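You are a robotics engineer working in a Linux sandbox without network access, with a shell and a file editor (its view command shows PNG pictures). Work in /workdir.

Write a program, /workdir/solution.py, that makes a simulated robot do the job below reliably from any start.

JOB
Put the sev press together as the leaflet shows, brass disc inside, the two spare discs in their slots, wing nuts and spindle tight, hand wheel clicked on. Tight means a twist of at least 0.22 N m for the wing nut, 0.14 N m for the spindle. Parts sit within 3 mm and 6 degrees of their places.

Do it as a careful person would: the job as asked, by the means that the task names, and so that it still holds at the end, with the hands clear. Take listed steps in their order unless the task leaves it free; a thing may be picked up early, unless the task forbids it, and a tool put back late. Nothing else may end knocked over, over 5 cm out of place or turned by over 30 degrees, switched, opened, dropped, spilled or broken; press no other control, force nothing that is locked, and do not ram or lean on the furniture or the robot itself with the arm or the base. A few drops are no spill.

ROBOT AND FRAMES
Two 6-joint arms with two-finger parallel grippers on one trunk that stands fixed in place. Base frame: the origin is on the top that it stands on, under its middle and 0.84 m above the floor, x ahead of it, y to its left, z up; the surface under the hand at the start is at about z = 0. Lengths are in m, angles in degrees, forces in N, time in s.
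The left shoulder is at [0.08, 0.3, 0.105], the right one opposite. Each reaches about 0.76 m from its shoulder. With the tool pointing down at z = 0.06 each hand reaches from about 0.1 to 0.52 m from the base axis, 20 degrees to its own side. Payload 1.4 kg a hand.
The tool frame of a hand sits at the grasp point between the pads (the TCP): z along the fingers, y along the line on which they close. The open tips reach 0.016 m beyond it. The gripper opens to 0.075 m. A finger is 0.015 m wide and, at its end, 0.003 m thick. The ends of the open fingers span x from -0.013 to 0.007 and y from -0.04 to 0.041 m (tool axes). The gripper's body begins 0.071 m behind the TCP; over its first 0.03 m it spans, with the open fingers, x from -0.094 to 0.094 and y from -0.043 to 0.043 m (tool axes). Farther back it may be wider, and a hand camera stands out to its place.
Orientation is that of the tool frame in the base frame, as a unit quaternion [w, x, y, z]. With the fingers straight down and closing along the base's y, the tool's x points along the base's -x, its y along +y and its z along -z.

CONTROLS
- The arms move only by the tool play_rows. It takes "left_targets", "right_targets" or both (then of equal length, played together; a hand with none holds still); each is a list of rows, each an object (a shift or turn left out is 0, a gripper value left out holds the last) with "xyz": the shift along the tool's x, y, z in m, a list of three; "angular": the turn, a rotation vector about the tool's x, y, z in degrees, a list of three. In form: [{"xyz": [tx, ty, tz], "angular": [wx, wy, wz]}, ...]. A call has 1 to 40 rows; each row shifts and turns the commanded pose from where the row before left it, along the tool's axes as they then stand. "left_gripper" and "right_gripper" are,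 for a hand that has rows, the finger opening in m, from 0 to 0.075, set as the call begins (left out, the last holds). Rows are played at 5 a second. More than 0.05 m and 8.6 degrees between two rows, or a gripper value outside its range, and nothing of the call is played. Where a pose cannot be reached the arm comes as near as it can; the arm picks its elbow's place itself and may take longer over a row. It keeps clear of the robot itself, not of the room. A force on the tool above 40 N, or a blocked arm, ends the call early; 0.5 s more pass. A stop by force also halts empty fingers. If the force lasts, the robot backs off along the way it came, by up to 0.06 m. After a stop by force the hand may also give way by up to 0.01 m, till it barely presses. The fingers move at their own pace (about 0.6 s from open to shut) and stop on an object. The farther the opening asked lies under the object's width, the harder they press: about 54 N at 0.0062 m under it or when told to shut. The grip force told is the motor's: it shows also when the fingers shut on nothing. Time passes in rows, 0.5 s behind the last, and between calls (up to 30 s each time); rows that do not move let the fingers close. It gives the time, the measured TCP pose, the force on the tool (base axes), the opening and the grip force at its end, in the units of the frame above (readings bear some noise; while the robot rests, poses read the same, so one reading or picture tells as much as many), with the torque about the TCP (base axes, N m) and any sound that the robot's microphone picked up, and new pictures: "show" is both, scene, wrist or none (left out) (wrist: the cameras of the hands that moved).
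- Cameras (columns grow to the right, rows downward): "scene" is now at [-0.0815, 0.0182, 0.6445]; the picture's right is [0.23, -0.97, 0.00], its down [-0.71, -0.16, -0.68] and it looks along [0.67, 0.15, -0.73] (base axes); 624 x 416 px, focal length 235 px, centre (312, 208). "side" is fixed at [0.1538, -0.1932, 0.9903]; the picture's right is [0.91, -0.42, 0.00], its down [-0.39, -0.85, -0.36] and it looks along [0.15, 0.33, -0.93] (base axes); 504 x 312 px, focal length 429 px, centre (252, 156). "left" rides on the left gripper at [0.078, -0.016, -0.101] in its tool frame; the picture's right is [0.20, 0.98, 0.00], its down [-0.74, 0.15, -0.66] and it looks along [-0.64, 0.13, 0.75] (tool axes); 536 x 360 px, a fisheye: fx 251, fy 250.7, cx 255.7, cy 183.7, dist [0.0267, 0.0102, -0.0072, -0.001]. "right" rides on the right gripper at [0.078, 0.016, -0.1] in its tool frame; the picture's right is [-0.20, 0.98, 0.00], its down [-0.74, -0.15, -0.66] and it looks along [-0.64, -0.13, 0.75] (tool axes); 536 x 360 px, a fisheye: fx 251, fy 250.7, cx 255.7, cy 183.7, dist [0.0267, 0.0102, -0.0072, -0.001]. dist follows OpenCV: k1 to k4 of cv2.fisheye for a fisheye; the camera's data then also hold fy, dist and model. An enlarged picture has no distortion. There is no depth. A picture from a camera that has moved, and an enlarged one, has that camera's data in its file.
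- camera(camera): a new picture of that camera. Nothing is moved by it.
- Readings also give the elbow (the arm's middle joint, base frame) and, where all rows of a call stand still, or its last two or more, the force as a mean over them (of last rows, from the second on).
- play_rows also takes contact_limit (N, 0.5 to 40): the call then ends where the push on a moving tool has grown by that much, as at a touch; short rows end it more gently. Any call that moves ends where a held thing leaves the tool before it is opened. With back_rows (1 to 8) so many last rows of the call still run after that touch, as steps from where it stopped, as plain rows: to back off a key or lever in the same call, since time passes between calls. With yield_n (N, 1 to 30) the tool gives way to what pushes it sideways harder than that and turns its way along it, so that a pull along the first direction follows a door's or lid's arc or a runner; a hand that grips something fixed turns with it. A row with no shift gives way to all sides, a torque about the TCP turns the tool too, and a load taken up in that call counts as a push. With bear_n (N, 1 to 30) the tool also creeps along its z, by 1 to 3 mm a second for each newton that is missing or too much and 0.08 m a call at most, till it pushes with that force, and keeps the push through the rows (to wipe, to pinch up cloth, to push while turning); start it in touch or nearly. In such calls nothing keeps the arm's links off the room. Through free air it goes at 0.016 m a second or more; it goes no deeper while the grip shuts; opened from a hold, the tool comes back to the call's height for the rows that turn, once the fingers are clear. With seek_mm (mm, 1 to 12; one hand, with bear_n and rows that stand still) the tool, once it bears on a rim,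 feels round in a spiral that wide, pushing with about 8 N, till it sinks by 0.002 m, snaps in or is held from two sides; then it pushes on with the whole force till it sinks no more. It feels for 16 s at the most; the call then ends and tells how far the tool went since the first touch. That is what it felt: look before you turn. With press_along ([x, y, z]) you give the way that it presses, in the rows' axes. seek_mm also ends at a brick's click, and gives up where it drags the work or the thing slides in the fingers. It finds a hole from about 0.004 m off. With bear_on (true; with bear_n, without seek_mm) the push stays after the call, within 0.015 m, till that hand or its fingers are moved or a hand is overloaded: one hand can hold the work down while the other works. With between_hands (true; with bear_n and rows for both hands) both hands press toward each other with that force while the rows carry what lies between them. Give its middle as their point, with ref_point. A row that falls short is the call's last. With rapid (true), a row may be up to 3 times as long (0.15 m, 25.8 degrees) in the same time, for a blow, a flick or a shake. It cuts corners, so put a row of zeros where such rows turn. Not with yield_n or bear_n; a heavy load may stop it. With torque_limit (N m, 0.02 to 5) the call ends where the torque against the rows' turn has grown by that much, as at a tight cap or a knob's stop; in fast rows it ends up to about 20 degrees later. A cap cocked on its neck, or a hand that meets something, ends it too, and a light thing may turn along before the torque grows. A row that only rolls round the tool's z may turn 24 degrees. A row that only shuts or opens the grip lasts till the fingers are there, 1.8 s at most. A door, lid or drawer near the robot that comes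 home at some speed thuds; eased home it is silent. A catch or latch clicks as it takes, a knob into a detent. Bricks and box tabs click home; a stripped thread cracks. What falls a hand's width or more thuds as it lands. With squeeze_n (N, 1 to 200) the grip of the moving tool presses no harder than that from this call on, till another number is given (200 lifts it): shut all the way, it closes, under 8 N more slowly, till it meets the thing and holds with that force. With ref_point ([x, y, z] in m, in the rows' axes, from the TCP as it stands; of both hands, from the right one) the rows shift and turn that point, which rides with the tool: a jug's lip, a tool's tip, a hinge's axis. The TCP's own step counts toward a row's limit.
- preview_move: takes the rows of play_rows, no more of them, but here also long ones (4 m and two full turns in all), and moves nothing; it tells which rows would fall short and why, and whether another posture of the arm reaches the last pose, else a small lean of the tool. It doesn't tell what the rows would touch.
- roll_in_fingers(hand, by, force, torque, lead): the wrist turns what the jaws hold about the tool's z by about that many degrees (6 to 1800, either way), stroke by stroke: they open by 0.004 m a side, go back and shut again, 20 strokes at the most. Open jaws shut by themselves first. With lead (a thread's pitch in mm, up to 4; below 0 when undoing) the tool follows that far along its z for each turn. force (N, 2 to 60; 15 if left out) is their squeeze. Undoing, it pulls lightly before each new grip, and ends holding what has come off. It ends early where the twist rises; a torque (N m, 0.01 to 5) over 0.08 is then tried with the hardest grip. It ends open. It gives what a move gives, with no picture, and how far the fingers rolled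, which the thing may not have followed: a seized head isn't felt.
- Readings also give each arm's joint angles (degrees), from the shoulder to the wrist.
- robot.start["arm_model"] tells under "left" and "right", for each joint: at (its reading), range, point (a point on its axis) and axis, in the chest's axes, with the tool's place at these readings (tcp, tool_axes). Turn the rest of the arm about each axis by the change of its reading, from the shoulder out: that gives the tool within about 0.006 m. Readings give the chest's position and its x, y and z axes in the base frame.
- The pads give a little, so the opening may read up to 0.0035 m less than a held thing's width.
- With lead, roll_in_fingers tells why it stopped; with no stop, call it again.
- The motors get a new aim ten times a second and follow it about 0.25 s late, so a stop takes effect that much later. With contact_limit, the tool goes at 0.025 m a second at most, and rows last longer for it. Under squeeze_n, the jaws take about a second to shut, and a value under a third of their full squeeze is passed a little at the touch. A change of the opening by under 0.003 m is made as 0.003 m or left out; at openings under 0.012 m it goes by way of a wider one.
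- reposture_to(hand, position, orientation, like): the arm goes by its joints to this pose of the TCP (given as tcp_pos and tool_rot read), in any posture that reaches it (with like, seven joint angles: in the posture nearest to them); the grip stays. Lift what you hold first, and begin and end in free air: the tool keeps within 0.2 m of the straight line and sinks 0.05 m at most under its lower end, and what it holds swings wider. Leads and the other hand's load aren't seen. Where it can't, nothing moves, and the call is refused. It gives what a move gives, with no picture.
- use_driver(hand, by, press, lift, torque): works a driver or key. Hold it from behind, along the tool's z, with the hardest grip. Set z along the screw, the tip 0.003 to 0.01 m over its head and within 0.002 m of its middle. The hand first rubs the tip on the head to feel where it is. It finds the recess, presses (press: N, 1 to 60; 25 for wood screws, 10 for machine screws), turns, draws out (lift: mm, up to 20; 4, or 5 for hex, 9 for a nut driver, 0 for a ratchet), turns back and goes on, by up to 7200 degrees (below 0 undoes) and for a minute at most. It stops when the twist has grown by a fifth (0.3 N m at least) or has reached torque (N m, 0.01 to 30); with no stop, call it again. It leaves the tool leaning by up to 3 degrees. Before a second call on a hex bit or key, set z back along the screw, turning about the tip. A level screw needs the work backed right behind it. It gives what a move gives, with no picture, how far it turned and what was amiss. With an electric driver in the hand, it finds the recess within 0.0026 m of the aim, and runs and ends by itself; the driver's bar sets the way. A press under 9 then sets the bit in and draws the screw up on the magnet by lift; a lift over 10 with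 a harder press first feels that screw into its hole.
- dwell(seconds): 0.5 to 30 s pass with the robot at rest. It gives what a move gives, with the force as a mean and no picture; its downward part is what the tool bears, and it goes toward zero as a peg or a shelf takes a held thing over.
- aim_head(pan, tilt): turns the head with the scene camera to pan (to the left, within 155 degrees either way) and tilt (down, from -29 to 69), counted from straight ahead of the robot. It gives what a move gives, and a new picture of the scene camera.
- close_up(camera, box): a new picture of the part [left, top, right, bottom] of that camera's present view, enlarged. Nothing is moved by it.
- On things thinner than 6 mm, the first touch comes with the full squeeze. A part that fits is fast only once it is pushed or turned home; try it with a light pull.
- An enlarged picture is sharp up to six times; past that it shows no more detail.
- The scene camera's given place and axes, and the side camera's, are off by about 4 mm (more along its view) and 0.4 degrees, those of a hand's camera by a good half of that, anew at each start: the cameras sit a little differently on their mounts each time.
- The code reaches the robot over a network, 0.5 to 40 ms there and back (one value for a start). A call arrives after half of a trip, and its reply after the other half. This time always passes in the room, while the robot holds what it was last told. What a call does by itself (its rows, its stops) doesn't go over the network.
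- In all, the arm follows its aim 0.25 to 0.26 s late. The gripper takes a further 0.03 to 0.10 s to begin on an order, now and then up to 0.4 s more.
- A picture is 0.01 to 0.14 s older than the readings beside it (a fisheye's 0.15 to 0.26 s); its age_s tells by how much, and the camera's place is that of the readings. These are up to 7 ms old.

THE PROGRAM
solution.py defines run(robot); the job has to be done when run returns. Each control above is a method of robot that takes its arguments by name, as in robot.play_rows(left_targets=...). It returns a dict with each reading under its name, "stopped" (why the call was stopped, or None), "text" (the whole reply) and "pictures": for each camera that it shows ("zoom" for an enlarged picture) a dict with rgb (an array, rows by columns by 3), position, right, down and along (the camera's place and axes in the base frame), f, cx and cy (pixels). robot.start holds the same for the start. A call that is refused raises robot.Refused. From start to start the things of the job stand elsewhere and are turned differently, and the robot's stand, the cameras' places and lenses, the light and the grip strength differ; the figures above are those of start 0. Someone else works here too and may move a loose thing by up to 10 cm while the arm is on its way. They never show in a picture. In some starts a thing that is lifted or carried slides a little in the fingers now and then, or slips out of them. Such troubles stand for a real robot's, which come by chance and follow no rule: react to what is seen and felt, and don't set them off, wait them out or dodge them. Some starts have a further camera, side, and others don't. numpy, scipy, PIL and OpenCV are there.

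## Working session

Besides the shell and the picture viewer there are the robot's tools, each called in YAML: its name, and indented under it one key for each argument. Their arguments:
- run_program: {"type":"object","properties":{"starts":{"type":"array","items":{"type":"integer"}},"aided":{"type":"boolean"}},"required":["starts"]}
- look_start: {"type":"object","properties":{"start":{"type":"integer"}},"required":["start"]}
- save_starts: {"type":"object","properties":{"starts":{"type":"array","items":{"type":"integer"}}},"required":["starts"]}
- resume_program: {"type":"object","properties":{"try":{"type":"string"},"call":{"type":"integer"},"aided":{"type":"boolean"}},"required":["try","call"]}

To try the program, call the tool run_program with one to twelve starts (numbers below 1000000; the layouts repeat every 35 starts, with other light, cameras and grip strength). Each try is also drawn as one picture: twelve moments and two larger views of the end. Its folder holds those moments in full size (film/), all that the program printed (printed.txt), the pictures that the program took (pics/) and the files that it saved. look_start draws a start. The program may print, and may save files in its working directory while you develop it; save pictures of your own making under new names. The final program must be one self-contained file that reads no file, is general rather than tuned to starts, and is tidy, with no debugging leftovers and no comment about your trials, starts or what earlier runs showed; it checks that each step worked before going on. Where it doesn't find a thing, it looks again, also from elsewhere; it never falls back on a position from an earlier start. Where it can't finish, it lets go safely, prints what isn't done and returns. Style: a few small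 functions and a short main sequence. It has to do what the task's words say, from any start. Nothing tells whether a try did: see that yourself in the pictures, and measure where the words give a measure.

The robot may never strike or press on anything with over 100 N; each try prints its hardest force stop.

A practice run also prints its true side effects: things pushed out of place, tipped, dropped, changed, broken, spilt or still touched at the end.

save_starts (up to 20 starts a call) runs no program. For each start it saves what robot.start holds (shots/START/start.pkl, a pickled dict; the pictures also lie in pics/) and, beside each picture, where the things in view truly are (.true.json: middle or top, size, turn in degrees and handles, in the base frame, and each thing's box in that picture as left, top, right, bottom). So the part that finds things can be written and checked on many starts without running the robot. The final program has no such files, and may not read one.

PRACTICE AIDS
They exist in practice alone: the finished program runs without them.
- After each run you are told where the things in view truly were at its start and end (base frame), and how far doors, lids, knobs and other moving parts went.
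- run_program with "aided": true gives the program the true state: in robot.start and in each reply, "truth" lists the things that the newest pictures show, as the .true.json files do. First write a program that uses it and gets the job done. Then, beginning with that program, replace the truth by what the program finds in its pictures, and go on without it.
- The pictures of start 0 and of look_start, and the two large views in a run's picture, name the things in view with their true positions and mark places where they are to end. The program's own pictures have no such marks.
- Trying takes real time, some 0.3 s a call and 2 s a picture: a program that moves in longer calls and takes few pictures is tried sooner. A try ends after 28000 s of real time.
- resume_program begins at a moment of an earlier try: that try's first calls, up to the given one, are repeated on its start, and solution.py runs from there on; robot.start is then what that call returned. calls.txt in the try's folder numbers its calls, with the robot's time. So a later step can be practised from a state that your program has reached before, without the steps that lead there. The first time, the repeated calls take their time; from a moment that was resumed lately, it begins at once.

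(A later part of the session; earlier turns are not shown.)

run_program:
  starts: [6,7,8,10,11,13,15,16]

```text
start 6: the program ran to its end; ended at 1143 s after 920 calls; force stops 0; side effects: none; picture: runs/028_start6/film.png
truly, at the start (base frame, m): press base middle [0.362, 0.165, 0.092], turned -90.0 degrees; catch bowl middle [0.249, 0.46, 0.021], turned -90.0 degrees; black spacer middle [0.333, 0.465, 0.033], turned -90.0 degrees; black spacer middle [0.334, 0.41, 0.033], turned -90.0 degrees; disc cradle middle [0.484, 0.401, 0.026], turned -90.0 degrees; brass sev disc middle [0.405, 0.471, 0.018], turned -90.0 degrees; steel star disc middle [0.411, 0.301, 0.033], turned -180.0 degrees; copper ribbon disc middle [0.411, 0.341, 0.033], turned -180.0 degrees; red sealing ring middle [0.406, 0.401, 0.018], turned -90.0 degrees; brass barrel middle [0.249, 0.36, 0.043], turned -90.0 degrees; piston middle [0.243, 0.283, 0.035], turned -90.0 degrees; top bridge middle [0.485, 0.171, 0.025], turned -90.0 degrees; wing nut middle [0.243, 0.14, 0.018], turned 0.0 degrees; wing nut middle [0.244, 0.09, 0.018], turned 0.0 degrees; spindle middle [0.334, 0.35, 0.039], turned -90.0 degrees; black hand wheel middle [0.243, 0.207, 0.02], turned -90.0 degrees
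truly, at the end (base frame, m): press base middle [0.362, 0.164, 0.092], turned -91.0 degrees; catch bowl middle [0.371, 0.164, 0.035], turned 129.0 degrees; black spacer middle [0.371, 0.225, 0.047], turned 170.0 degrees; black spacer middle [0.369, 0.102, 0.047], turned -115.0 degrees; disc cradle middle [0.37, 0.164, 0.081], turned -91.0 degrees; brass sev disc middle [0.37, 0.164, 0.079], turned 98.0 degrees; steel star disc middle [0.321, 0.198, 0.048], turned 90.0 degrees; copper ribbon disc middle [0.32, 0.132, 0.048], turned 90.0 degrees; red sealing ring middle [0.37, 0.165, 0.083], turned 0.0 degrees; brass barrel middle [0.37, 0.165, 0.119], turned -132.0 degrees; piston middle [0.37, 0.165, 0.108], turned -150.0 degrees; top bridge middle [0.37, 0.163, 0.164], turned -91.0 degrees; wing nut middle [0.371, 0.226, 0.173], turned -28.0 degrees; wing nut middle [0.369, 0.102, 0.173], turned -40.0 degrees; spindle middle [0.37, 0.163, 0.173], turned -90.0 degrees; black hand wheel middle [0.37, 0.163, 0.203], turned -136.0 degrees
The press is put together.

start 7: the program ran to its end; ended at 507 s after 388 calls; force stops 0; side effects: none; picture: runs/028_start7/film.png
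truly, at the start (base frame, m): press base middle [0.36, 0.12, 0.092], turned -85.0 degrees; catch bowl middle [0.222, 0.403, 0.021], turned -85.0 degrees; black spacer middle [0.306, 0.416, 0.033], turned -85.0 degrees; black spacer middle [0.311, 0.361, 0.033], turned -85.0 degrees; disc cradle middle [0.461, 0.365, 0.026], turned -85.0 degrees; brass sev disc middle [0.377, 0.428, 0.018], turned -85.0 degrees; steel star disc middle [0.398, 0.259, 0.033], turned -175.0 degrees; copper ribbon disc middle [0.394, 0.299, 0.033], turned -175.0 degrees; red sealing ring middle [0.384, 0.358, 0.018], turned -85.0 degrees; brass barrel middle [0.231, 0.304, 0.043], turned -85.0 degrees; piston middle [0.231, 0.227, 0.035], turned -85.0 degrees; top bridge middle [0.482, 0.136, 0.025], turned -85.0 degrees; wing nut middle [0.244, 0.084, 0.018], turned 5.0 degrees; wing nut middle [0.249, 0.034, 0.018], turned 5.0 degrees; spindle middle [0.317, 0.302, 0.039], turned -85.0 degrees; black hand wheel middle [0.238, 0.151, 0.02], turned -85.0 degrees
truly, at the end (base frame, m): press base middle [0.361, 0.12, 0.092], turned -85.0 degrees; catch bowl middle [0.37, 0.121, 0.035], turned 132.0 degrees; black spacer middle [0.363, 0.182, 0.047], turned -123.0 degrees; black spacer middle [0.374, 0.058, 0.047], turned -104.0 degrees; disc cradle middle [0.347, 0.136, 0.125], turned -108.0 degrees; brass sev disc middle [0.377, 0.428, 0.018], turned -85.0 degrees; steel star disc middle [0.316, 0.146, 0.048], turned 43.0 degrees; copper ribbon disc middle [0.322, 0.086, 0.047], turned -78.0 degrees; red sealing ring middle [0.384, 0.358, 0.018], turned -85.0 degrees; brass barrel middle [0.231, 0.304, 0.043], turned -85.0 degrees; piston middle [0.231, 0.227, 0.035], turned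 -85.0 degrees; top bridge middle [0.483, 0.136, 0.025], turned -85.0 degrees; wing nut middle [0.244, 0.084, 0.018], turned 5.0 degrees; wing nut middle [0.249, 0.034, 0.018], turned 5.0 degrees; spindle middle [0.317, 0.302, 0.039], turned -85.0 degrees; black hand wheel middle [0.238, 0.151, 0.02], turned -85.0 degrees
cradle: it has slipped from the fingers
cradle: not in sight: cradle
cradle: not in sight: cradle
cradle: not in sight: cradle
Stopped: not in sight: cradle.
Not done: cradle, brass disc, ring, barrel, piston, bridge, first nut, second nut, spindle, wheel

start 8: the program ran to its end; ended at 1187 s after 953 calls; force stops 0; side effects: none; picture: runs/028_start8/film.png
truly, at the start (base frame, m): press base middle [0.346, 0.085, 0.092], turned -93.0 degrees; catch bowl middle [0.25, 0.386, 0.021], turned -93.0 degrees; black spacer middle [0.335, 0.386, 0.033], turned -93.0 degrees; black spacer middle [0.332, 0.331, 0.033], turned -93.0 degrees; disc cradle middle [0.482, 0.313, 0.026], turned -93.0 degrees; brass sev disc middle [0.408, 0.387, 0.018], turned -93.0 degrees; steel star disc middle [0.403, 0.217, 0.033], turned 177.0 degrees; copper ribbon disc middle [0.405, 0.257, 0.033], turned 177.0 degrees; red sealing ring middle [0.404, 0.317, 0.018], turned -93.0 degrees; brass barrel middle [0.245, 0.286, 0.043], turned -93.0 degrees; piston middle [0.234, 0.21, 0.035], turned -93.0 degrees; top bridge middle [0.469, 0.084, 0.025], turned -93.0 degrees; wing nut middle [0.226, 0.067, 0.018], turned -3.0 degrees; wing nut middle [0.223, 0.017, 0.018], turned -3.0 degrees; spindle middle [0.329, 0.271, 0.039], turned -93.0 degrees; black hand wheel middle [0.23, 0.134, 0.02], turned -93.0 degrees
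truly, at the end (base frame, m): press base middle [0.346, 0.084, 0.092], turned -93.0 degrees; catch bowl middle [0.355, 0.084, 0.035], turned 124.0 degrees; black spacer middle [0.357, 0.145, 0.047], turned 174.0 degrees; black spacer middle [0.35, 0.021, 0.047], turned -123.0 degrees; disc cradle middle [0.354, 0.084, 0.081], turned -93.0 degrees; brass sev disc middle [0.354, 0.084, 0.079], turned 96.0 degrees; steel star disc middle [0.307, 0.117, 0.048], turned 86.0 degrees; copper ribbon disc middle [0.303, 0.053, 0.047], turned 87.0 degrees; red sealing ring middle [0.354, 0.085, 0.083], turned 177.0 degrees; brass barrel middle [0.353, 0.085, 0.119], turned -144.0 degrees; piston middle [0.354, 0.084, 0.108], turned -171.0 degrees; top bridge middle [0.354, 0.084, 0.164], turned -93.0 degrees; wing nut middle [0.357, 0.146, 0.173], turned -28.0 degrees; wing nut middle [0.35, 0.022, 0.173], turned -45.0 degrees; spindle middle [0.354, 0.084, 0.173], turned -94.0 degrees; black hand wheel middle [0.354, 0.084, 0.203], turned -138.0 degrees
The press is put together.

start 10: the program ran to its end; ended at 242 s after 266 calls; force stops 0; side effects: none; picture: runs/028_start10/film.png
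truly, at the start (base frame, m): press base middle [0.337, 0.177, 0.092], turned -96.0 degrees; catch bowl middle [0.258, 0.483, 0.021], turned -96.0 degrees; black spacer middle [0.343, 0.478, 0.033], turned -96.0 degrees; black spacer middle [0.337, 0.424, 0.033], turned -96.0 degrees; disc cradle middle [0.485, 0.397, 0.026], turned -96.0 degrees; brass sev disc middle [0.415, 0.476, 0.018], turned -96.0 degrees; steel star disc middle [0.401, 0.306, 0.033], turned 174.0 degrees; copper ribbon disc middle [0.406, 0.346, 0.033], turned 174.0 degrees; red sealing ring middle [0.407, 0.406, 0.018], turned -96.0 degrees; brass barrel middle [0.247, 0.383, 0.043], turned -96.0 degrees; piston middle [0.232, 0.308, 0.035], turned -96.0 degrees; top bridge middle [0.46, 0.169, 0.025], turned -96.0 degrees; wing nut middle [0.216, 0.165, 0.018], turned -6.0 degrees; wing nut middle [0.211, 0.116, 0.018], turned -6.0 degrees; spindle middle [0.33, 0.364, 0.039], turned -96.0 degrees; black hand wheel middle [0.223, 0.232, 0.02], turned -96.0 degrees
truly, at the end (base frame, m): press base middle [0.337, 0.177, 0.092], turned -96.0 degrees; catch bowl middle [0.346, 0.176, 0.035], turned 121.0 degrees; black spacer middle [0.352, 0.238, 0.047], turned 165.0 degrees; black spacer middle [0.339, 0.115, 0.047], turned -139.0 degrees; disc cradle middle [0.346, 0.176, 0.081], turned -96.0 degrees; brass sev disc middle [0.415, 0.476, 0.018], turned -96.0 degrees; steel star disc middle [0.3, 0.212, 0.048], turned 84.0 degrees; copper ribbon disc middle [0.293, 0.148, 0.047], turned 84.0 degrees; red sealing ring middle [0.407, 0.406, 0.018], turned -96.0 degrees; brass barrel middle [0.247, 0.383, 0.043], turned -96.0 degrees; piston middle [0.232, 0.308, 0.035], turned -96.0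 degrees; top bridge middle [0.46, 0.169, 0.025], turned -96.0 degrees; wing nut middle [0.216, 0.165, 0.018], turned -6.0 degrees; wing nut middle [0.211, 0.116, 0.018], turned -6.0 degrees; spindle middle [0.33, 0.364, 0.039], turned -96.0 degrees; black hand wheel middle [0.223, 0.232, 0.02], turned -96.0 degrees
brass disc: no room to take the brass disc
brass disc: no room to take the brass disc
brass disc: no room to take the brass disc
brass disc: no room to take the brass disc
Stopped: no room to take the brass disc.
Not done: brass disc, ring, barrel, piston, bridge, first nut, second nut, spindle, wheel

start 11: the program ran to its end; ended at 1165 s after 939 calls; force stops 0; side effects: none; picture: runs/028_start11/film.png
truly, at the start (base frame, m): press base middle [0.354, 0.124, 0.092], turned -88.0 degrees; catch bowl middle [0.23, 0.414, 0.021], turned -88.0 degrees; black spacer middle [0.314, 0.423, 0.033], turned -88.0 degrees; black spacer middle [0.317, 0.368, 0.033], turned -88.0 degrees; disc cradle middle [0.467, 0.364, 0.026], turned -88.0 degrees; brass sev disc middle [0.386, 0.431, 0.018], turned -88.0 degrees; steel star disc middle [0.398, 0.261, 0.033], turned -178.0 degrees; copper ribbon disc middle [0.396, 0.301, 0.033], turned -178.0 degrees; red sealing ring middle [0.389, 0.361, 0.018], turned -88.0 degrees; brass barrel middle [0.234, 0.314, 0.043], turned -88.0 degrees; piston middle [0.23, 0.237, 0.035], turned -88.0 degrees; top bridge middle [0.476, 0.134, 0.025], turned -88.0 degrees; wing nut middle [0.236, 0.094, 0.018], turned 2.0 degrees; wing nut middle [0.238, 0.044, 0.018], turned 2.0 degrees; spindle middle [0.319, 0.308, 0.039], turned -88.0 degrees; black hand wheel middle [0.233, 0.161, 0.02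], turned -88.0 degrees
truly, at the end (base frame, m): press base middle [0.353, 0.123, 0.092], turned -88.0 degrees; catch bowl middle [0.362, 0.124, 0.035], turned 132.0 degrees; black spacer middle [0.36, 0.185, 0.047], turned -128.0 degrees; black spacer middle [0.363, 0.061, 0.047], turned -118.0 degrees; disc cradle middle [0.361, 0.123, 0.081], turned -89.0 degrees; brass sev disc middle [0.361, 0.124, 0.079], turned 103.0 degrees; steel star disc middle [0.312, 0.153, 0.048], turned 92.0 degrees; copper ribbon disc middle [0.313, 0.089, 0.048], turned 92.0 degrees; red sealing ring middle [0.361, 0.124, 0.083], turned 6.0 degrees; brass barrel middle [0.362, 0.123, 0.119], turned -97.0 degrees; piston middle [0.362, 0.124, 0.108], turned -127.0 degrees; top bridge middle [0.362, 0.124, 0.164], turned -88.0 degrees; wing nut middle [0.359, 0.185, 0.173], turned -20.0 degrees; wing nut middle [0.363, 0.061, 0.173], turned -40.0 degrees; spindle middle [0.362, 0.124, 0.173], turned -89.0 degrees; black hand wheel middle [0.362, 0.124, 0.203], turned -133.0 degrees
The press is put together.

start 13: the program ran to its end; ended at 1170 s after 980 calls; force stops 0; side effects: none; picture: runs/028_start13/film.png
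truly, at the start (base frame, m): press base middle [0.337, 0.175, 0.092], turned -90.0 degrees; catch bowl middle [0.228, 0.471, 0.021], turned -90.0 degrees; black spacer middle [0.313, 0.475, 0.033], turned -90.0 degrees; black spacer middle [0.312, 0.42, 0.033], turned -90.0 degrees; disc cradle middle [0.462, 0.409, 0.026], turned -90.0 degrees; brass sev disc middle [0.385, 0.479, 0.018], turned -90.0 degrees; steel star disc middle [0.388, 0.309, 0.033], turned 180.0 degrees; copper ribbon disc middle [0.388, 0.349, 0.033], turned 179.0 degrees; red sealing ring middle [0.384, 0.409, 0.018], turned -90.0 degrees; brass barrel middle [0.227, 0.371, 0.043], turned -90.0 degrees; piston middle [0.219, 0.294, 0.035], turned -90.0 degrees; top bridge middle [0.46, 0.179, 0.025], turned -90.0 degrees; wing nut middle [0.218, 0.151, 0.018], turned 0.0 degrees; wing nut middle [0.217, 0.101, 0.018], turned 0.0 degrees; spindle middle [0.312, 0.36, 0.039], turned -90.0 degrees; black hand wheel middle [0.218, 0.218, 0.02], turned -90.0 degrees
truly, at the end (base frame, m): press base middle [0.337, 0.174, 0.092], turned -91.0 degrees; catch bowl middle [0.346, 0.174, 0.035], turned 127.0 degrees; black spacer middle [0.345, 0.235, 0.047], turned -146.0 degrees; black spacer middle [0.343, 0.112, 0.047], turned -115.0 degrees; disc cradle middle [0.345, 0.174, 0.081], turned -91.0 degrees; steel star disc middle [0.297, 0.204, 0.047], turned 89.0 degrees; copper ribbon disc middle [0.295, 0.141, 0.048], turned 89.0 degrees; brass barrel middle [0.344, 0.173, 0.119], turned -124.0 degrees; piston middle [0.345, 0.174, 0.108], turned -161.0 degrees; top bridge middle [0.345, 0.173, 0.164], turned -91.0 degrees; wing nut middle [0.346, 0.235, 0.173], turned -27.0 degrees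; wing nut middle [0.344, 0.111, 0.173], turned -38.0 degrees; spindle middle [0.345, 0.173, 0.173], turned -91.0 degrees; black hand wheel middle [0.345, 0.173, 0.203], turned -136.0 degrees; steel cashew bowl middle [0.27, -0.355, 0.02], turned -90.0 degrees; trivet middle [0.51, -0.385, 0.009], turned -82.0 degrees
The press is put together.

start 15: the program ran to its end; ended at 1163 s after 927 calls; force stops 0; side effects: none; picture: runs/028_start15/film.png
truly, at the start (base frame, m): press base middle [0.348, 0.189, 0.092], turned -91.0 degrees; catch bowl middle [0.24, 0.485, 0.021], turned -91.0 degrees; black spacer middle [0.325, 0.489, 0.033], turned -91.0 degrees; black spacer middle [0.324, 0.434, 0.033], turned -91.0 degrees; disc cradle middle [0.474, 0.423, 0.026], turned -91.0 degrees; brass sev disc middle [0.397, 0.494, 0.018], turned -91.0 degrees; steel star disc middle [0.4, 0.324, 0.033], turned 179.0 degrees; copper ribbon disc middle [0.4, 0.364, 0.033], turned 179.0 degrees; red sealing ring middle [0.396, 0.424, 0.018], turned -91.0 degrees; brass barrel middle [0.239, 0.385, 0.043], turned -91.0 degrees; piston middle [0.231, 0.308, 0.035], turned -91.0 degrees; top bridge middle [0.472, 0.193, 0.025], turned -91.0 degrees; wing nut middle [0.229, 0.165, 0.018], turned -1.0 degrees; wing nut middle [0.229, 0.115, 0.018], turned -1.0 degrees; spindle middle [0.323, 0.374, 0.039], turned -91.0 degrees; black hand wheel middle [0.23, 0.232, 0.02], turned -91.0 degrees
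truly, at the end (base frame, m): press base middle [0.348, 0.187, 0.092], turned -91.0 degrees; catch bowl middle [0.356, 0.187, 0.035], turned 128.0 degrees; black spacer middle [0.357, 0.25, 0.047], turned 169.0 degrees; black spacer middle [0.355, 0.125, 0.047], turned -125.0 degrees; disc cradle middle [0.356, 0.187, 0.081], turned -91.0 degrees; brass sev disc middle [0.356, 0.187, 0.079], turned 90.0 degrees; steel star disc middle [0.308, 0.219, 0.048], turned 89.0 degrees; copper ribbon disc middle [0.307, 0.154, 0.048], turned 89.0 degrees; red sealing ring middle [0.356, 0.187, 0.083], turned -178.0 degrees; brass barrel middle [0.356, 0.187, 0.119], turned -130.0 degrees; top bridge middle [0.356, 0.188, 0.164], turned -91.0 degrees; wing nut middle [0.357, 0.249, 0.173], turned -27.0 degrees; wing nut middle [0.355, 0.125, 0.173], turned -43.0 degrees; spindle middle [0.356, 0.188, 0.173], turned -91.0 degrees; black hand wheel middle [0.356, 0.188, 0.203], turned -136.0 degrees; steel cashew bowl middle [0.27, -0.355, 0.02], turned -90.0 degrees
The press is put together.

start 16: the program ran to its end; ended at 244 s after 275 calls; force stops 0; side effects: none; picture: runs/028_start16/film.png
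truly, at the start (base frame, m): press base middle [0.351, 0.187, 0.092], turned -89.0 degrees; catch bowl middle [0.234, 0.48, 0.021], turned -89.0 degrees; black spacer middle [0.319, 0.486, 0.033], turned -89.0 degrees; black spacer middle [0.32, 0.431, 0.033], turned -89.0 degrees; disc cradle middle [0.47, 0.423, 0.026], turned -89.0 degrees; brass sev disc middle [0.391, 0.492, 0.018], turned -89.0 degrees; steel star disc middle [0.399, 0.322, 0.033], turned -179.0 degrees; copper ribbon disc middle [0.398, 0.362, 0.033], turned -179.0 degrees; red sealing ring middle [0.392, 0.422, 0.018], turned -89.0 degrees; brass barrel middle [0.236, 0.38, 0.043], turned -89.0 degrees; piston middle [0.23, 0.303, 0.035], turned -89.0 degrees; top bridge middle [0.474, 0.194, 0.025], turned -89.0 degrees; wing nut middle [0.232, 0.16, 0.018], turned 1.0 degrees; wing nut middle [0.233, 0.11, 0.018], turned 1.0 degrees; spindle middle [0.321, 0.371, 0.039], turned -89.0 degrees; black hand wheel middle [0.231, 0.227, 0.02], turned -89.0 degrees
truly, at the end (base frame, m): press base middle [0.351, 0.187, 0.092], turned -89.0 degrees; catch bowl middle [0.36, 0.188, 0.035], turned 128.0 degrees; black spacer middle [0.359, 0.249, 0.047], turned 173.0 degrees; black spacer middle [0.36, 0.124, 0.047], turned -118.0 degrees; disc cradle middle [0.359, 0.187, 0.081], turned -89.0 degrees; brass sev disc middle [0.359, 0.187, 0.079], turned 101.0 degrees; steel star disc middle [0.31, 0.216, 0.048], turned 91.0 degrees; copper ribbon disc middle [0.311, 0.153, 0.048], turned 91.0 degrees; red sealing ring middle [0.392, 0.422, 0.018], turned -89.0 degrees; brass barrel middle [0.236, 0.38, 0.043], turned -89.0 degrees; piston middle [0.23, 0.303, 0.035], turned -89.0 degrees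; top bridge middle [0.474, 0.194, 0.025], turned -89.0 degrees; wing nut middle [0.232, 0.16, 0.018], turned 1.0 degrees; wing nut middle [0.233, 0.11, 0.018], turned 1.0 degrees; spindle middle [0.321, 0.371, 0.039], turned -89.0 degrees; black hand wheel middle [0.231, 0.227, 0.02], turned -89.0 degrees
brass disc: the brass disc is not where it was thought to be
brass disc: no room to take the brass disc
brass disc: no room to take the brass disc
brass disc: no room to take the brass disc
Stopped: no room to take the brass disc.
Not done: brass disc, ring, barrel, piston, bridge, first nut, second nut, spindle, wheel
```

```bash
cd /workdir
sed -n '/===== cradle/,$p' runs/028_start7/trace.txt | cut -c1-190 | head -90; echo; sed -n '/===== brass/,$p' runs/028_start16/trace.txt | cut -c1-190 | grep -v "approach n" | head -24; echo;  sed -n '/===== brass/,$p' runs/028_start10/trace.txt | cut -c1-190 | head -5
```

```text
===== cradle 210 real 262
#211 t183 travel n10 tool [-101.6 137.3 182.2 29.5 167.2 -2.9] miss [-1.6 -2.8 2.3] w19.8/0 F[-0.5 -0.3 -1.3] Tz0.02   
   look 41 view_from cradle fit 0.56 base 0.59 at [115.9 234.5 15.9 -0.0 -0.1 -0.2] 
#213 t186 travel n8 tool [92.3 217.8 82.5 57.6 139.1 -16.3] miss [-1.0 0.1 -1.2] w19.8/0 F[-1.4 0.6 0.4] Tz0.01   
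   look 42 pick cradle fit 0.84 base 0.59 at [115.5 234.7 15.9 -0.0 -0.0 -0.2] 
#216 t187 pick n3 tool [96.1 217.8 53.2 57.6 138.9 -16.0] miss [3.1 0.4 2.4] w19.8/0 F[-0.3 -0.2 -0.2] Tz0.02   
   look 43 pick cradle fit 0.84 base 0.56 at [115.4 234.7 15.9 -0.0 -0.0 -0.1] 
#219 t188 approach n1 tool [92.8 217.7 44.3 57.5 138.8 -15.7] miss [-0.3 -0.1 -0.3] w19.8/0 F[2.0 0.3 1.5] Tz-0.01   
#220 t189 approach n1 tool [93.4 218.1 42.3 57.5 138.7 -15.7] miss [0.7 0.5 1.3] w19.8/0 F[0.4 -0.6 -0.3] Tz0.0   
#221 t190 approach n1 tool [92.5 217.8 39.4 57.5 138.8 -15.7] miss [-0.3 0.0 -0.8] w19.8/0 F[-0.1 0.0 0.4] Tz0.02   
#222 t191 pick n0 tool [92.8 217.7 39.1 57.5 138.5 -15.7] miss  w4.0/54 F[-0.8 -0.5 -0.6] Tz0.03   
   look 44 pick cradle fit 0.83 base 0.58 at [115.2 234.2 15.9 0.2 -0.1 -0.3] inhand [0.1 -0.5 0.2 0.3 0.4 0.3]
#225 t193 pick n4 cradle [111.4 233.2 52.9 -0.0 1.4 -0.3] miss [-3.0 -1.2 -7.4] w4.0/54 F[1.5 -0.2 -1.7] Tz0.03   
#226 t197 travel n15 tool [-23.1 -16.7 222.7 57.4 137.7 -15.3] miss [-0.7 -0.1 13.7] w0.0/2 F[-0.2 -0.4 0.1] Tz-0.02 RAISED stopped in row 15 (left hand): the held thing left the tool; the c
#227 t199 travel n6 tool [-98.6 139.4 180.1 29.6 167.2 -2.9] miss [1.4 -0.4 0.2] w20.2/0 F[0.6 -1.2 0.0] Tz-0.01   
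   look 45 view_from cradle fit 0.60 base 0.54 at [-0.1 -0.2 7.9 0.0 -0.0 -0.4] 
   look 46 find_again cradle fit 0.28 base 0.56 at [12.3 -3.8 7.9 0.0 -0.0 -0.5] 
   look 47 find_again cradle fit 0.27 base 0.57 at [16.0 -1.8 7.9 0.0 -0.0 -0.8] 
   look 48 find_again cradle fit 0.28 base 0.54 at [-37.9 7.6 7.9 0.0 -0.0 -0.4] 
   look 49 find_again cradle fit 0.23 base 0.55 at [-42.2 -22.2 7.9 0.0 -0.0 -0.9] 
   look 50 find_again cradle fit 0.33 base 0.38 at [15.9 -3.2 7.9 0.0 -0.1 8.1] 
   look 51 find_again cradle fit 0.16 base 0.34 at [15.2 54.0 7.9 -0.0 -0.1 81.6] 
   look 52 find_again cradle fit 0.15 base 0.39 at [14.0 64.6 7.9 -0.0 -0.1 86.1] 
   look 53 find_again cradle fit 0.32 base 0.38 at [16.7 -2.8 7.9 0.0 -0.1 10.1] 
#245 t234 travel n4 tool [-72.0 240.9 163.9 -0.4 177.2 0.2] miss [-1.9 1.0 -1.0] w20.2/0 F[-2.0 -0.5 -0.2] Tz0.0   
   look 54 view_from cradle fit 0.53 base 0.59 at [-0.0 -0.3 7.9 0.0 -0.1 -0.3] 
   look 55 find_again cradle fit 0.00 base 0.53 at [-128.0 -86.4 7.8 0.0 -0.1 -0.3] 
   look 56 find_again cradle fit 0.22 base 0.64 at [123.0 19.7 8.0 0.0 -0.0 0.6] 
   look 57 find_again cradle fit 0.33 base 0.60 at [10.7 -5.5 7.9 0.0 -0.1 -0.4] 
   look 58 find_again cradle fit 0.12 base 0.64 at [121.8 60.1 8.0 0.0 -0.1 -1.9] 
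   look 59 find_again cradle fit 0.00 base 0.50 at [-123.9 -88.4 7.7 0.0 -0.1 4.0] 
   look 60 find_again cradle fit 0.00 base 0.50 at [-95.9 -118.4 -0.2 -0.0 -0.1 71.4] 
   look 61 find_again cradle fit 0.00 base 0.50 at [-133.9 -128.5 -0.3 0.0 -0.1 -63.3] 
   look 62 find_again cradle fit 0.20 base 0.42 at [74.9 -139.4 -0.1 0.1 -0.0 -79.0] 
#263 t268 travel n9 tool [-90.4 12.0 150.5 92.9 146.4 -6.2] miss [-0.6 2.2 0.7] w20.2/0 F[-1.5 1.2 -0.8] Tz0.03   
   look 63 view_from cradle fit 0.36 base 0.57 at [-0.0 -0.3 7.9 0.0 -0.1 -0.2] 
   look 64 find_again cradle fit 0.31 base 0.58 at [7.2 -3.3 7.9 0.0 -0.1 -0.1] 
   look 65 find_again cradle fit 0.28 base 0.54 at [-37.4 -28.3 7.9 0.0 -0.1 1.8] 
   look 66 find_again cradle fit 0.22 base 0.55 at [-35.7 -20.1 7.9 0.0 -0.1 -1.3] 
   look 67 find_again cradle fit 0.16 base 0.60 at [-37.4 34.4 7.9 0.0 -0.1 0.6] 
   look 68 find_again cradle fit 0.04 base 0.36 at [-100.0 101.0 7.8 0.0 -0.1 -17.0] 
   look 69 find_again cradle fit 0.08 base 0.38 at [-59.7 114.8 7.9 -0.0 -0.1 77.8] 
   look 70 find_again cradle fit 0.22 base 0.33 at [9.6 -4.0 7.9 0.0 -0.1 0.6] 
   look 71 find_again cradle fit 0.07 base 0.39 at [-26.7 111.9 7.9 -0.0 -0.1 80.7] 
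#281 t303 travel n6 tool [-99.4 136.0 179.1 30.2 167.1 -3.0] miss [1.3 -3.6 -0.7] w20.2/0 F[0.4 -0.1 1.4] Tz0.0   
   look 72 view_from cradle fit 0.59 base 0.53 at [-0.0 -0.3 7.9 0.0 -0.1 -0.3] 
   look 73 find_again cradle fit 0.32 base 0.56 at [13.4 -3.4 7.9 0.0 -0.1 -0.0] 
   look 74 find_again cradle fit 0.29 base 0.56 at [15.4 -2.0 7.9 0.0 -0.1 -0.4] 
   look 75 find_again cradle fit 0.27 base 0.55 at [-37.6 8.5 7.9 0.0 -0.1 0.2] 
   look 76 find_again cradle fit 0.21 base 0.51 at [-38.6 -51.0 7.9 0.0 -0.1 -2.4] 
   look 77 find_again cradle fit 0.31 base 0.38 at [12.3 -4.4 8.0 -0.0 -0.1 62.1] 
   look 78 find_again cradle fit 0.19 base 0.37 at [14.5 52.5 8.0 -0.0 -0.1 76.4] 
   look 79 find_again cradle fit 0.28 base 0.41 at [16.2 -2.7 8.0 0.1 -0.1 -85.7] 
   look 80 find_again cradle fit 0.18 base 0.40 at [13.8 61.0 8.0 -0.1 -0.1 85.1] 
#299 t338 travel n4 tool [-71.7 240.4 164.9 -0.7 177.1 0.2] miss [-1.4 0.5 -0.0] w20.2/0 F[0.6 0.1 -0.1] Tz0.01   
   look 81 view_from cradle fit 0.42 base 0.58 at [-0.2 -0.3 7.9 0.0 -0.1 -0.2] 
   look 82 find_again cradle fit 0.00 base 0.57 at [-128.1 -84.4 7.7 0.0 -0.1 -0.2] 
   look 83 find_again cradle fit 0.29 base 0.69 at [128.6 14.3 8.1 0.0 -0.1 1.8] 
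   look 84 find_again cradle fit 0.19 base 0.61 at [12.9 -6.7 8.0 0.0 -0.1 -0.2] 
   look 85 find_again cradle fit 0.11 base 0.64 at [122.1 59.9 8.2 0.0 -0.1 -3.1] 
   look 86 find_again cradle fit 0.00 base 0.53 at [-124.0 -88.5 7.7 0.0 -0.1 4.1] 
   look 87 find_again cradle fit 0.00 base 0.53 at [-98.0 -116.4 -0.2 -0.0 -0.1 71.4] 
   look 88 find_again cradle fit 0.00 base 0.52 at [-132.0 -128.5 -0.3 0.1 -0.1 -63.3] 
   look 89 find_again cradle fit 0.00 base 0.54 at [-140.1 -30.5 7.7 -0.0 -0.1 27.6] 
#317 t373 travel n9 tool [-91.1 12.5 148.6 92.7 146.3 -6.0] miss [-1.2 2.7 -1.2] w20.2/0 F[-1.1 0.3 0.1] Tz0.02   
   look 90 view_from cradle fit 0.41 base 0.57 at [-0.2 -0.3 7.9 0.0 -0.1 -0.2] 
   look 91 find_again cradle fit 0.32 base 0.57 at [7.4 -3.3 7.9 0.0 -0.1 -1.0] 
   look 92 find_again cradle fit 0.22 base 0.55 at [-35.6 -20.1 7.9 0.0 -0.1 -1.4] 
   look 93 find_again cradle fit 0.27 base 0.54 at [-37.3 -24.9 7.9 0.0 -0.1 -0.3] 
   look 94 find_again cradle fit 0.16 base 0.59 at [-37.7 33.5 7.9 0.0 -0.1 0.6] 
   look 95 find_again cradle fit 0.03 base 0.34 at [-101.1 99.6 7.8 0.0 -0.1 -17.5] 
   look 96 find_again cradle fit 0.06 base 0.37 at [-60.2 114.9 7.9 -0.0 -0.1 74.0] 
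   look 97 find_again cradle fit 0.25 base 0.31 at [6.1 0.7 8.0 0.0 -0.1 0.9] 
   look 98 find_again cradle fit 0.07 base 0.37 at [-24.3 111.6 7.9 -0.1 -0.1 80.5] 
#335 t407 travel n6 tool [-98.0 136.4 181.4 30.1 167.2 -3.0] miss [2.8 -3.1 1.5] w20.2/0 F[0.3 -0.8 0.0] Tz-0.05   
   look 99 view_from cradle fit 0.57 base 0.53 at [-0.2 -0.3 8.0 0.0 -0.1 -0.3] 
   look 100 find_again cradle fit 0.28 base 0.56 at [14.7 -1.9 8.0 0.0 -0.1 0.0] 
   look 101 find_again cradle fit 0.23 base 0.55 at [16.9 0.9 8.0 0.0 -0.1 0.1] 
   look 102 find_again cradle fit 0.28 base 0.54 at [-37.9 8.2 7.9 0.0 -0.1 0.3] 
   look 103 find_again cradle fit 0.21 base 0.49 at [-38.5 -52.4 7.9 0.0 -0.1 -2.6] 
   look 104 find_again cradle fit 0.32 base 0.37 at [15.2 -3.1 8.0 0.0 -0.1 3.9] 
   look 105 find_again cradle fit 0.18 base 0.37 at [15.0 54.3 8.0 -0.0 -0.1 79.7] 
   look 106 find_again cradle fit 0.11 base 0.44 at [103.0 93.5 8.2 -0.0 -0.1 70.8] 
   look 107 find_again cradle fit 0.22 base 0.39 at [13.9 62.7 8.0 -0.1 -0.1 78.9] 
#353 t441 travel n4 tool [-71.6 241.0 164.3 -0.3 177.1 0.2] miss [-1.3 1.1 -0.6] w20.2/0 F[-1.0 -0.8 -1.2] Tz0.04   
   look 108 view_from cradle fit 0.48 base 0.59 at [-0.1 -0.4 8.0 0.0 -0.1 -0.2] 
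   look 109 find_again cradle fit 0.00 base 0.58 at [-128.0 -88.5 7.7 0.0 -0.1 -0.2] 
   look 110 find_again cradle fit 0.28 base 0.68 at [128.6 14.4 8.2 0.0 -0.1 1.8] 
   look 111 find_again cradle fit 0.24 base 0.61 at [10.5 -7.0 8.0 0.0 -0.1 -0.1] 
   look 112 find_again cradle fit 0.36 base 0.58 at [-37.7 -56.7 7.9 0.0 -0.1 -0.1] 

===== brass disc 230 real 288
#231 t206 travel n8 tool [-100.0 139.7 180.7 29.2 167.2 -3.0] miss [-0.0 -0.2 0.8] w19.8/0 F[-0.1 -0.3 -0.1] Tz0.0   
   look 47 view_from brass disc fit 0.80 base 0.62 at [37.5 304.8 16.1 0.0 -0.1 -0.1] 
#233 t209 travel n13 tool [36.9 299.2 74.8 -95.1 113.6 31.6] miss [0.7 -0.6 2.2] w67.0/0 F[0.2 -0.6 0.2] Tz-0.03   
   look 48 pick brass disc fit 0.70 base 0.00 at [37.5 304.0 16.1 -0.2 -0.0 169.9] 
#236 t211 pick n3 tool [36.5 300.5 41.0 -95.5 113.4 31.9] miss [0.1 1.5 1.4] w67.0/0 F[0.4 -0.6 1.1] Tz0.01   
   look 49 pick brass disc fit 0.92 base 0.00 at [37.5 304.0 16.0 -0.2 0.2 169.9] 
#242 t216 pick n0 tool [36.9 298.2 26.3 -95.5 113.9 31.3] miss  w49.7/17 F[-0.1 0.8 0.9] Tz-0.01   
   look 50 pick brass disc fit 0.95 base 0.00 at [38.1 303.8 15.7 -0.3 1.0 170.0] inhand [-1.6 0.0 -0.4 -0.1 0.1 0.0]
#245 t217 pick n4 brass disc [36.4 302.5 56.2 0.8 1.2 169.9] miss [-1.2 -1.2 -4.5] w49.7/16 F[0.6 0.2 0.0] Tz0.03   
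#246 t225 travel n27 brass disc [0.3 1.5 120.2 18.0 -0.7 -0.1] miss [0.2 1.5 5.2] w49.7/16 F[1.0 0.3 -0.7] Tz0.03   
   look 51 bring brass disc fit 0.95 base 0.78 at [0.1 1.8 120.6 18.5 -0.7 0.2] inhand [-1.6 -0.0 -0.4 -0.1 0.1 -0.0]
#253 t228 dip n2 brass disc [0.0 -0.1 101.5 18.0 0.2 -0.2] miss [0.1 -0.0 -1.5] w49.7/16 F[0.1 -0.1 -0.9] Tz-0.01   
   look 52 dip brass disc fit 0.96 base 0.75 at [-0.1 -0.3 101.3 18.0 0.2 -0.3] inhand [-1.6 0.0 -0.4 -0.1 0.1 -0.0]
#264 t235 dip n1 brass disc [-0.8 -0.3 95.6 17.8 -0.1 -0.1] miss [-0.4 2.0 0.1] w49.7/16 F[-1.7 0.5 3.2] Tz-0.01   
#265 t235 release n1 brass disc [-0.4 0.7 95.7 17.8 -0.1 -0.1] miss [0.4 1.0 0.1] w49.7/16 F[-0.5 -0.1 2.6] Tz0.05   
#266 t236 release n0 tool [0.7 3.5 107.1 116.9 116.6 -19.4] miss  w58.7/0 F[-0.7 -0.3 2.0] Tz0.0   
#267 t238 check_seat n4 tool [2.1 5.7 126.9 117.3 117.3 -19.1] miss [1.6 2.3 -5.2] w58.7/0 F[0.1 0.4 -1.9] Tz0.03   
   look 53 check_seat brass disc fit 0.29 base 0.69 at [-0.1 -0.2 77.6 -0.2 -0.0 -0.0] 
#270 t242 travel n12 tool [-99.9 140.7 181.2 29.8 167.5 -2.1] miss [0.3 0.9 1.2] w20.2/0 F[1.3 0.4 0.4] Tz0.02   
   look 54 view_from brass disc fit 0.82 base 0.61 at [-0.1 -0.1 77.6 -0.1 0.1 -0.0] 
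#272 t243 travel n1 tool [-100.1 140.4 179.3 29.8 167.7 -2.5] miss [-0.2 0.3 -0.7] w20.2/0 F[-1.0 -0.6 -0.6] Tz0.02   
   look 55 view_from brass disc fit 0.82 base 0.60 at [-0.1 -0.1 77.7 -0.1 0.1 -0.0] 
#274 t244 travel n1 tool [-99.2 139.9 180.1 29.5 167.2 -2.2] miss [0.5 -0.4 0.1] w20.2/0 F[-0.2 0.4 0.4] Tz0.02   

===== brass disc 258 real 349
#259 t238 travel n8 tool [-99.8 137.5 179.7 29.8 166.7 -3.0] miss [0.0 -2.2 -0.2] w20.0/0 F[-0.8 0.5 0.0] Tz0.03   
   look 49 view_from brass disc fit 0.80 base 0.60 at [37.2 304.8 16.2 0.1 -0.1 -0.0] 
#261 t239 travel n1 tool [-100.5 140.4 179.4 29.5 167.3 -2.9] miss [-0.7 0.5 -0.5] w20.0/0 F[-1.2 -0.1 0.0] Tz0.02   
   look 50 view_from brass disc fit 0.80 base 0.59 at [37.4 304.9 16.2 0.1 -0.1 -0.1] 
```

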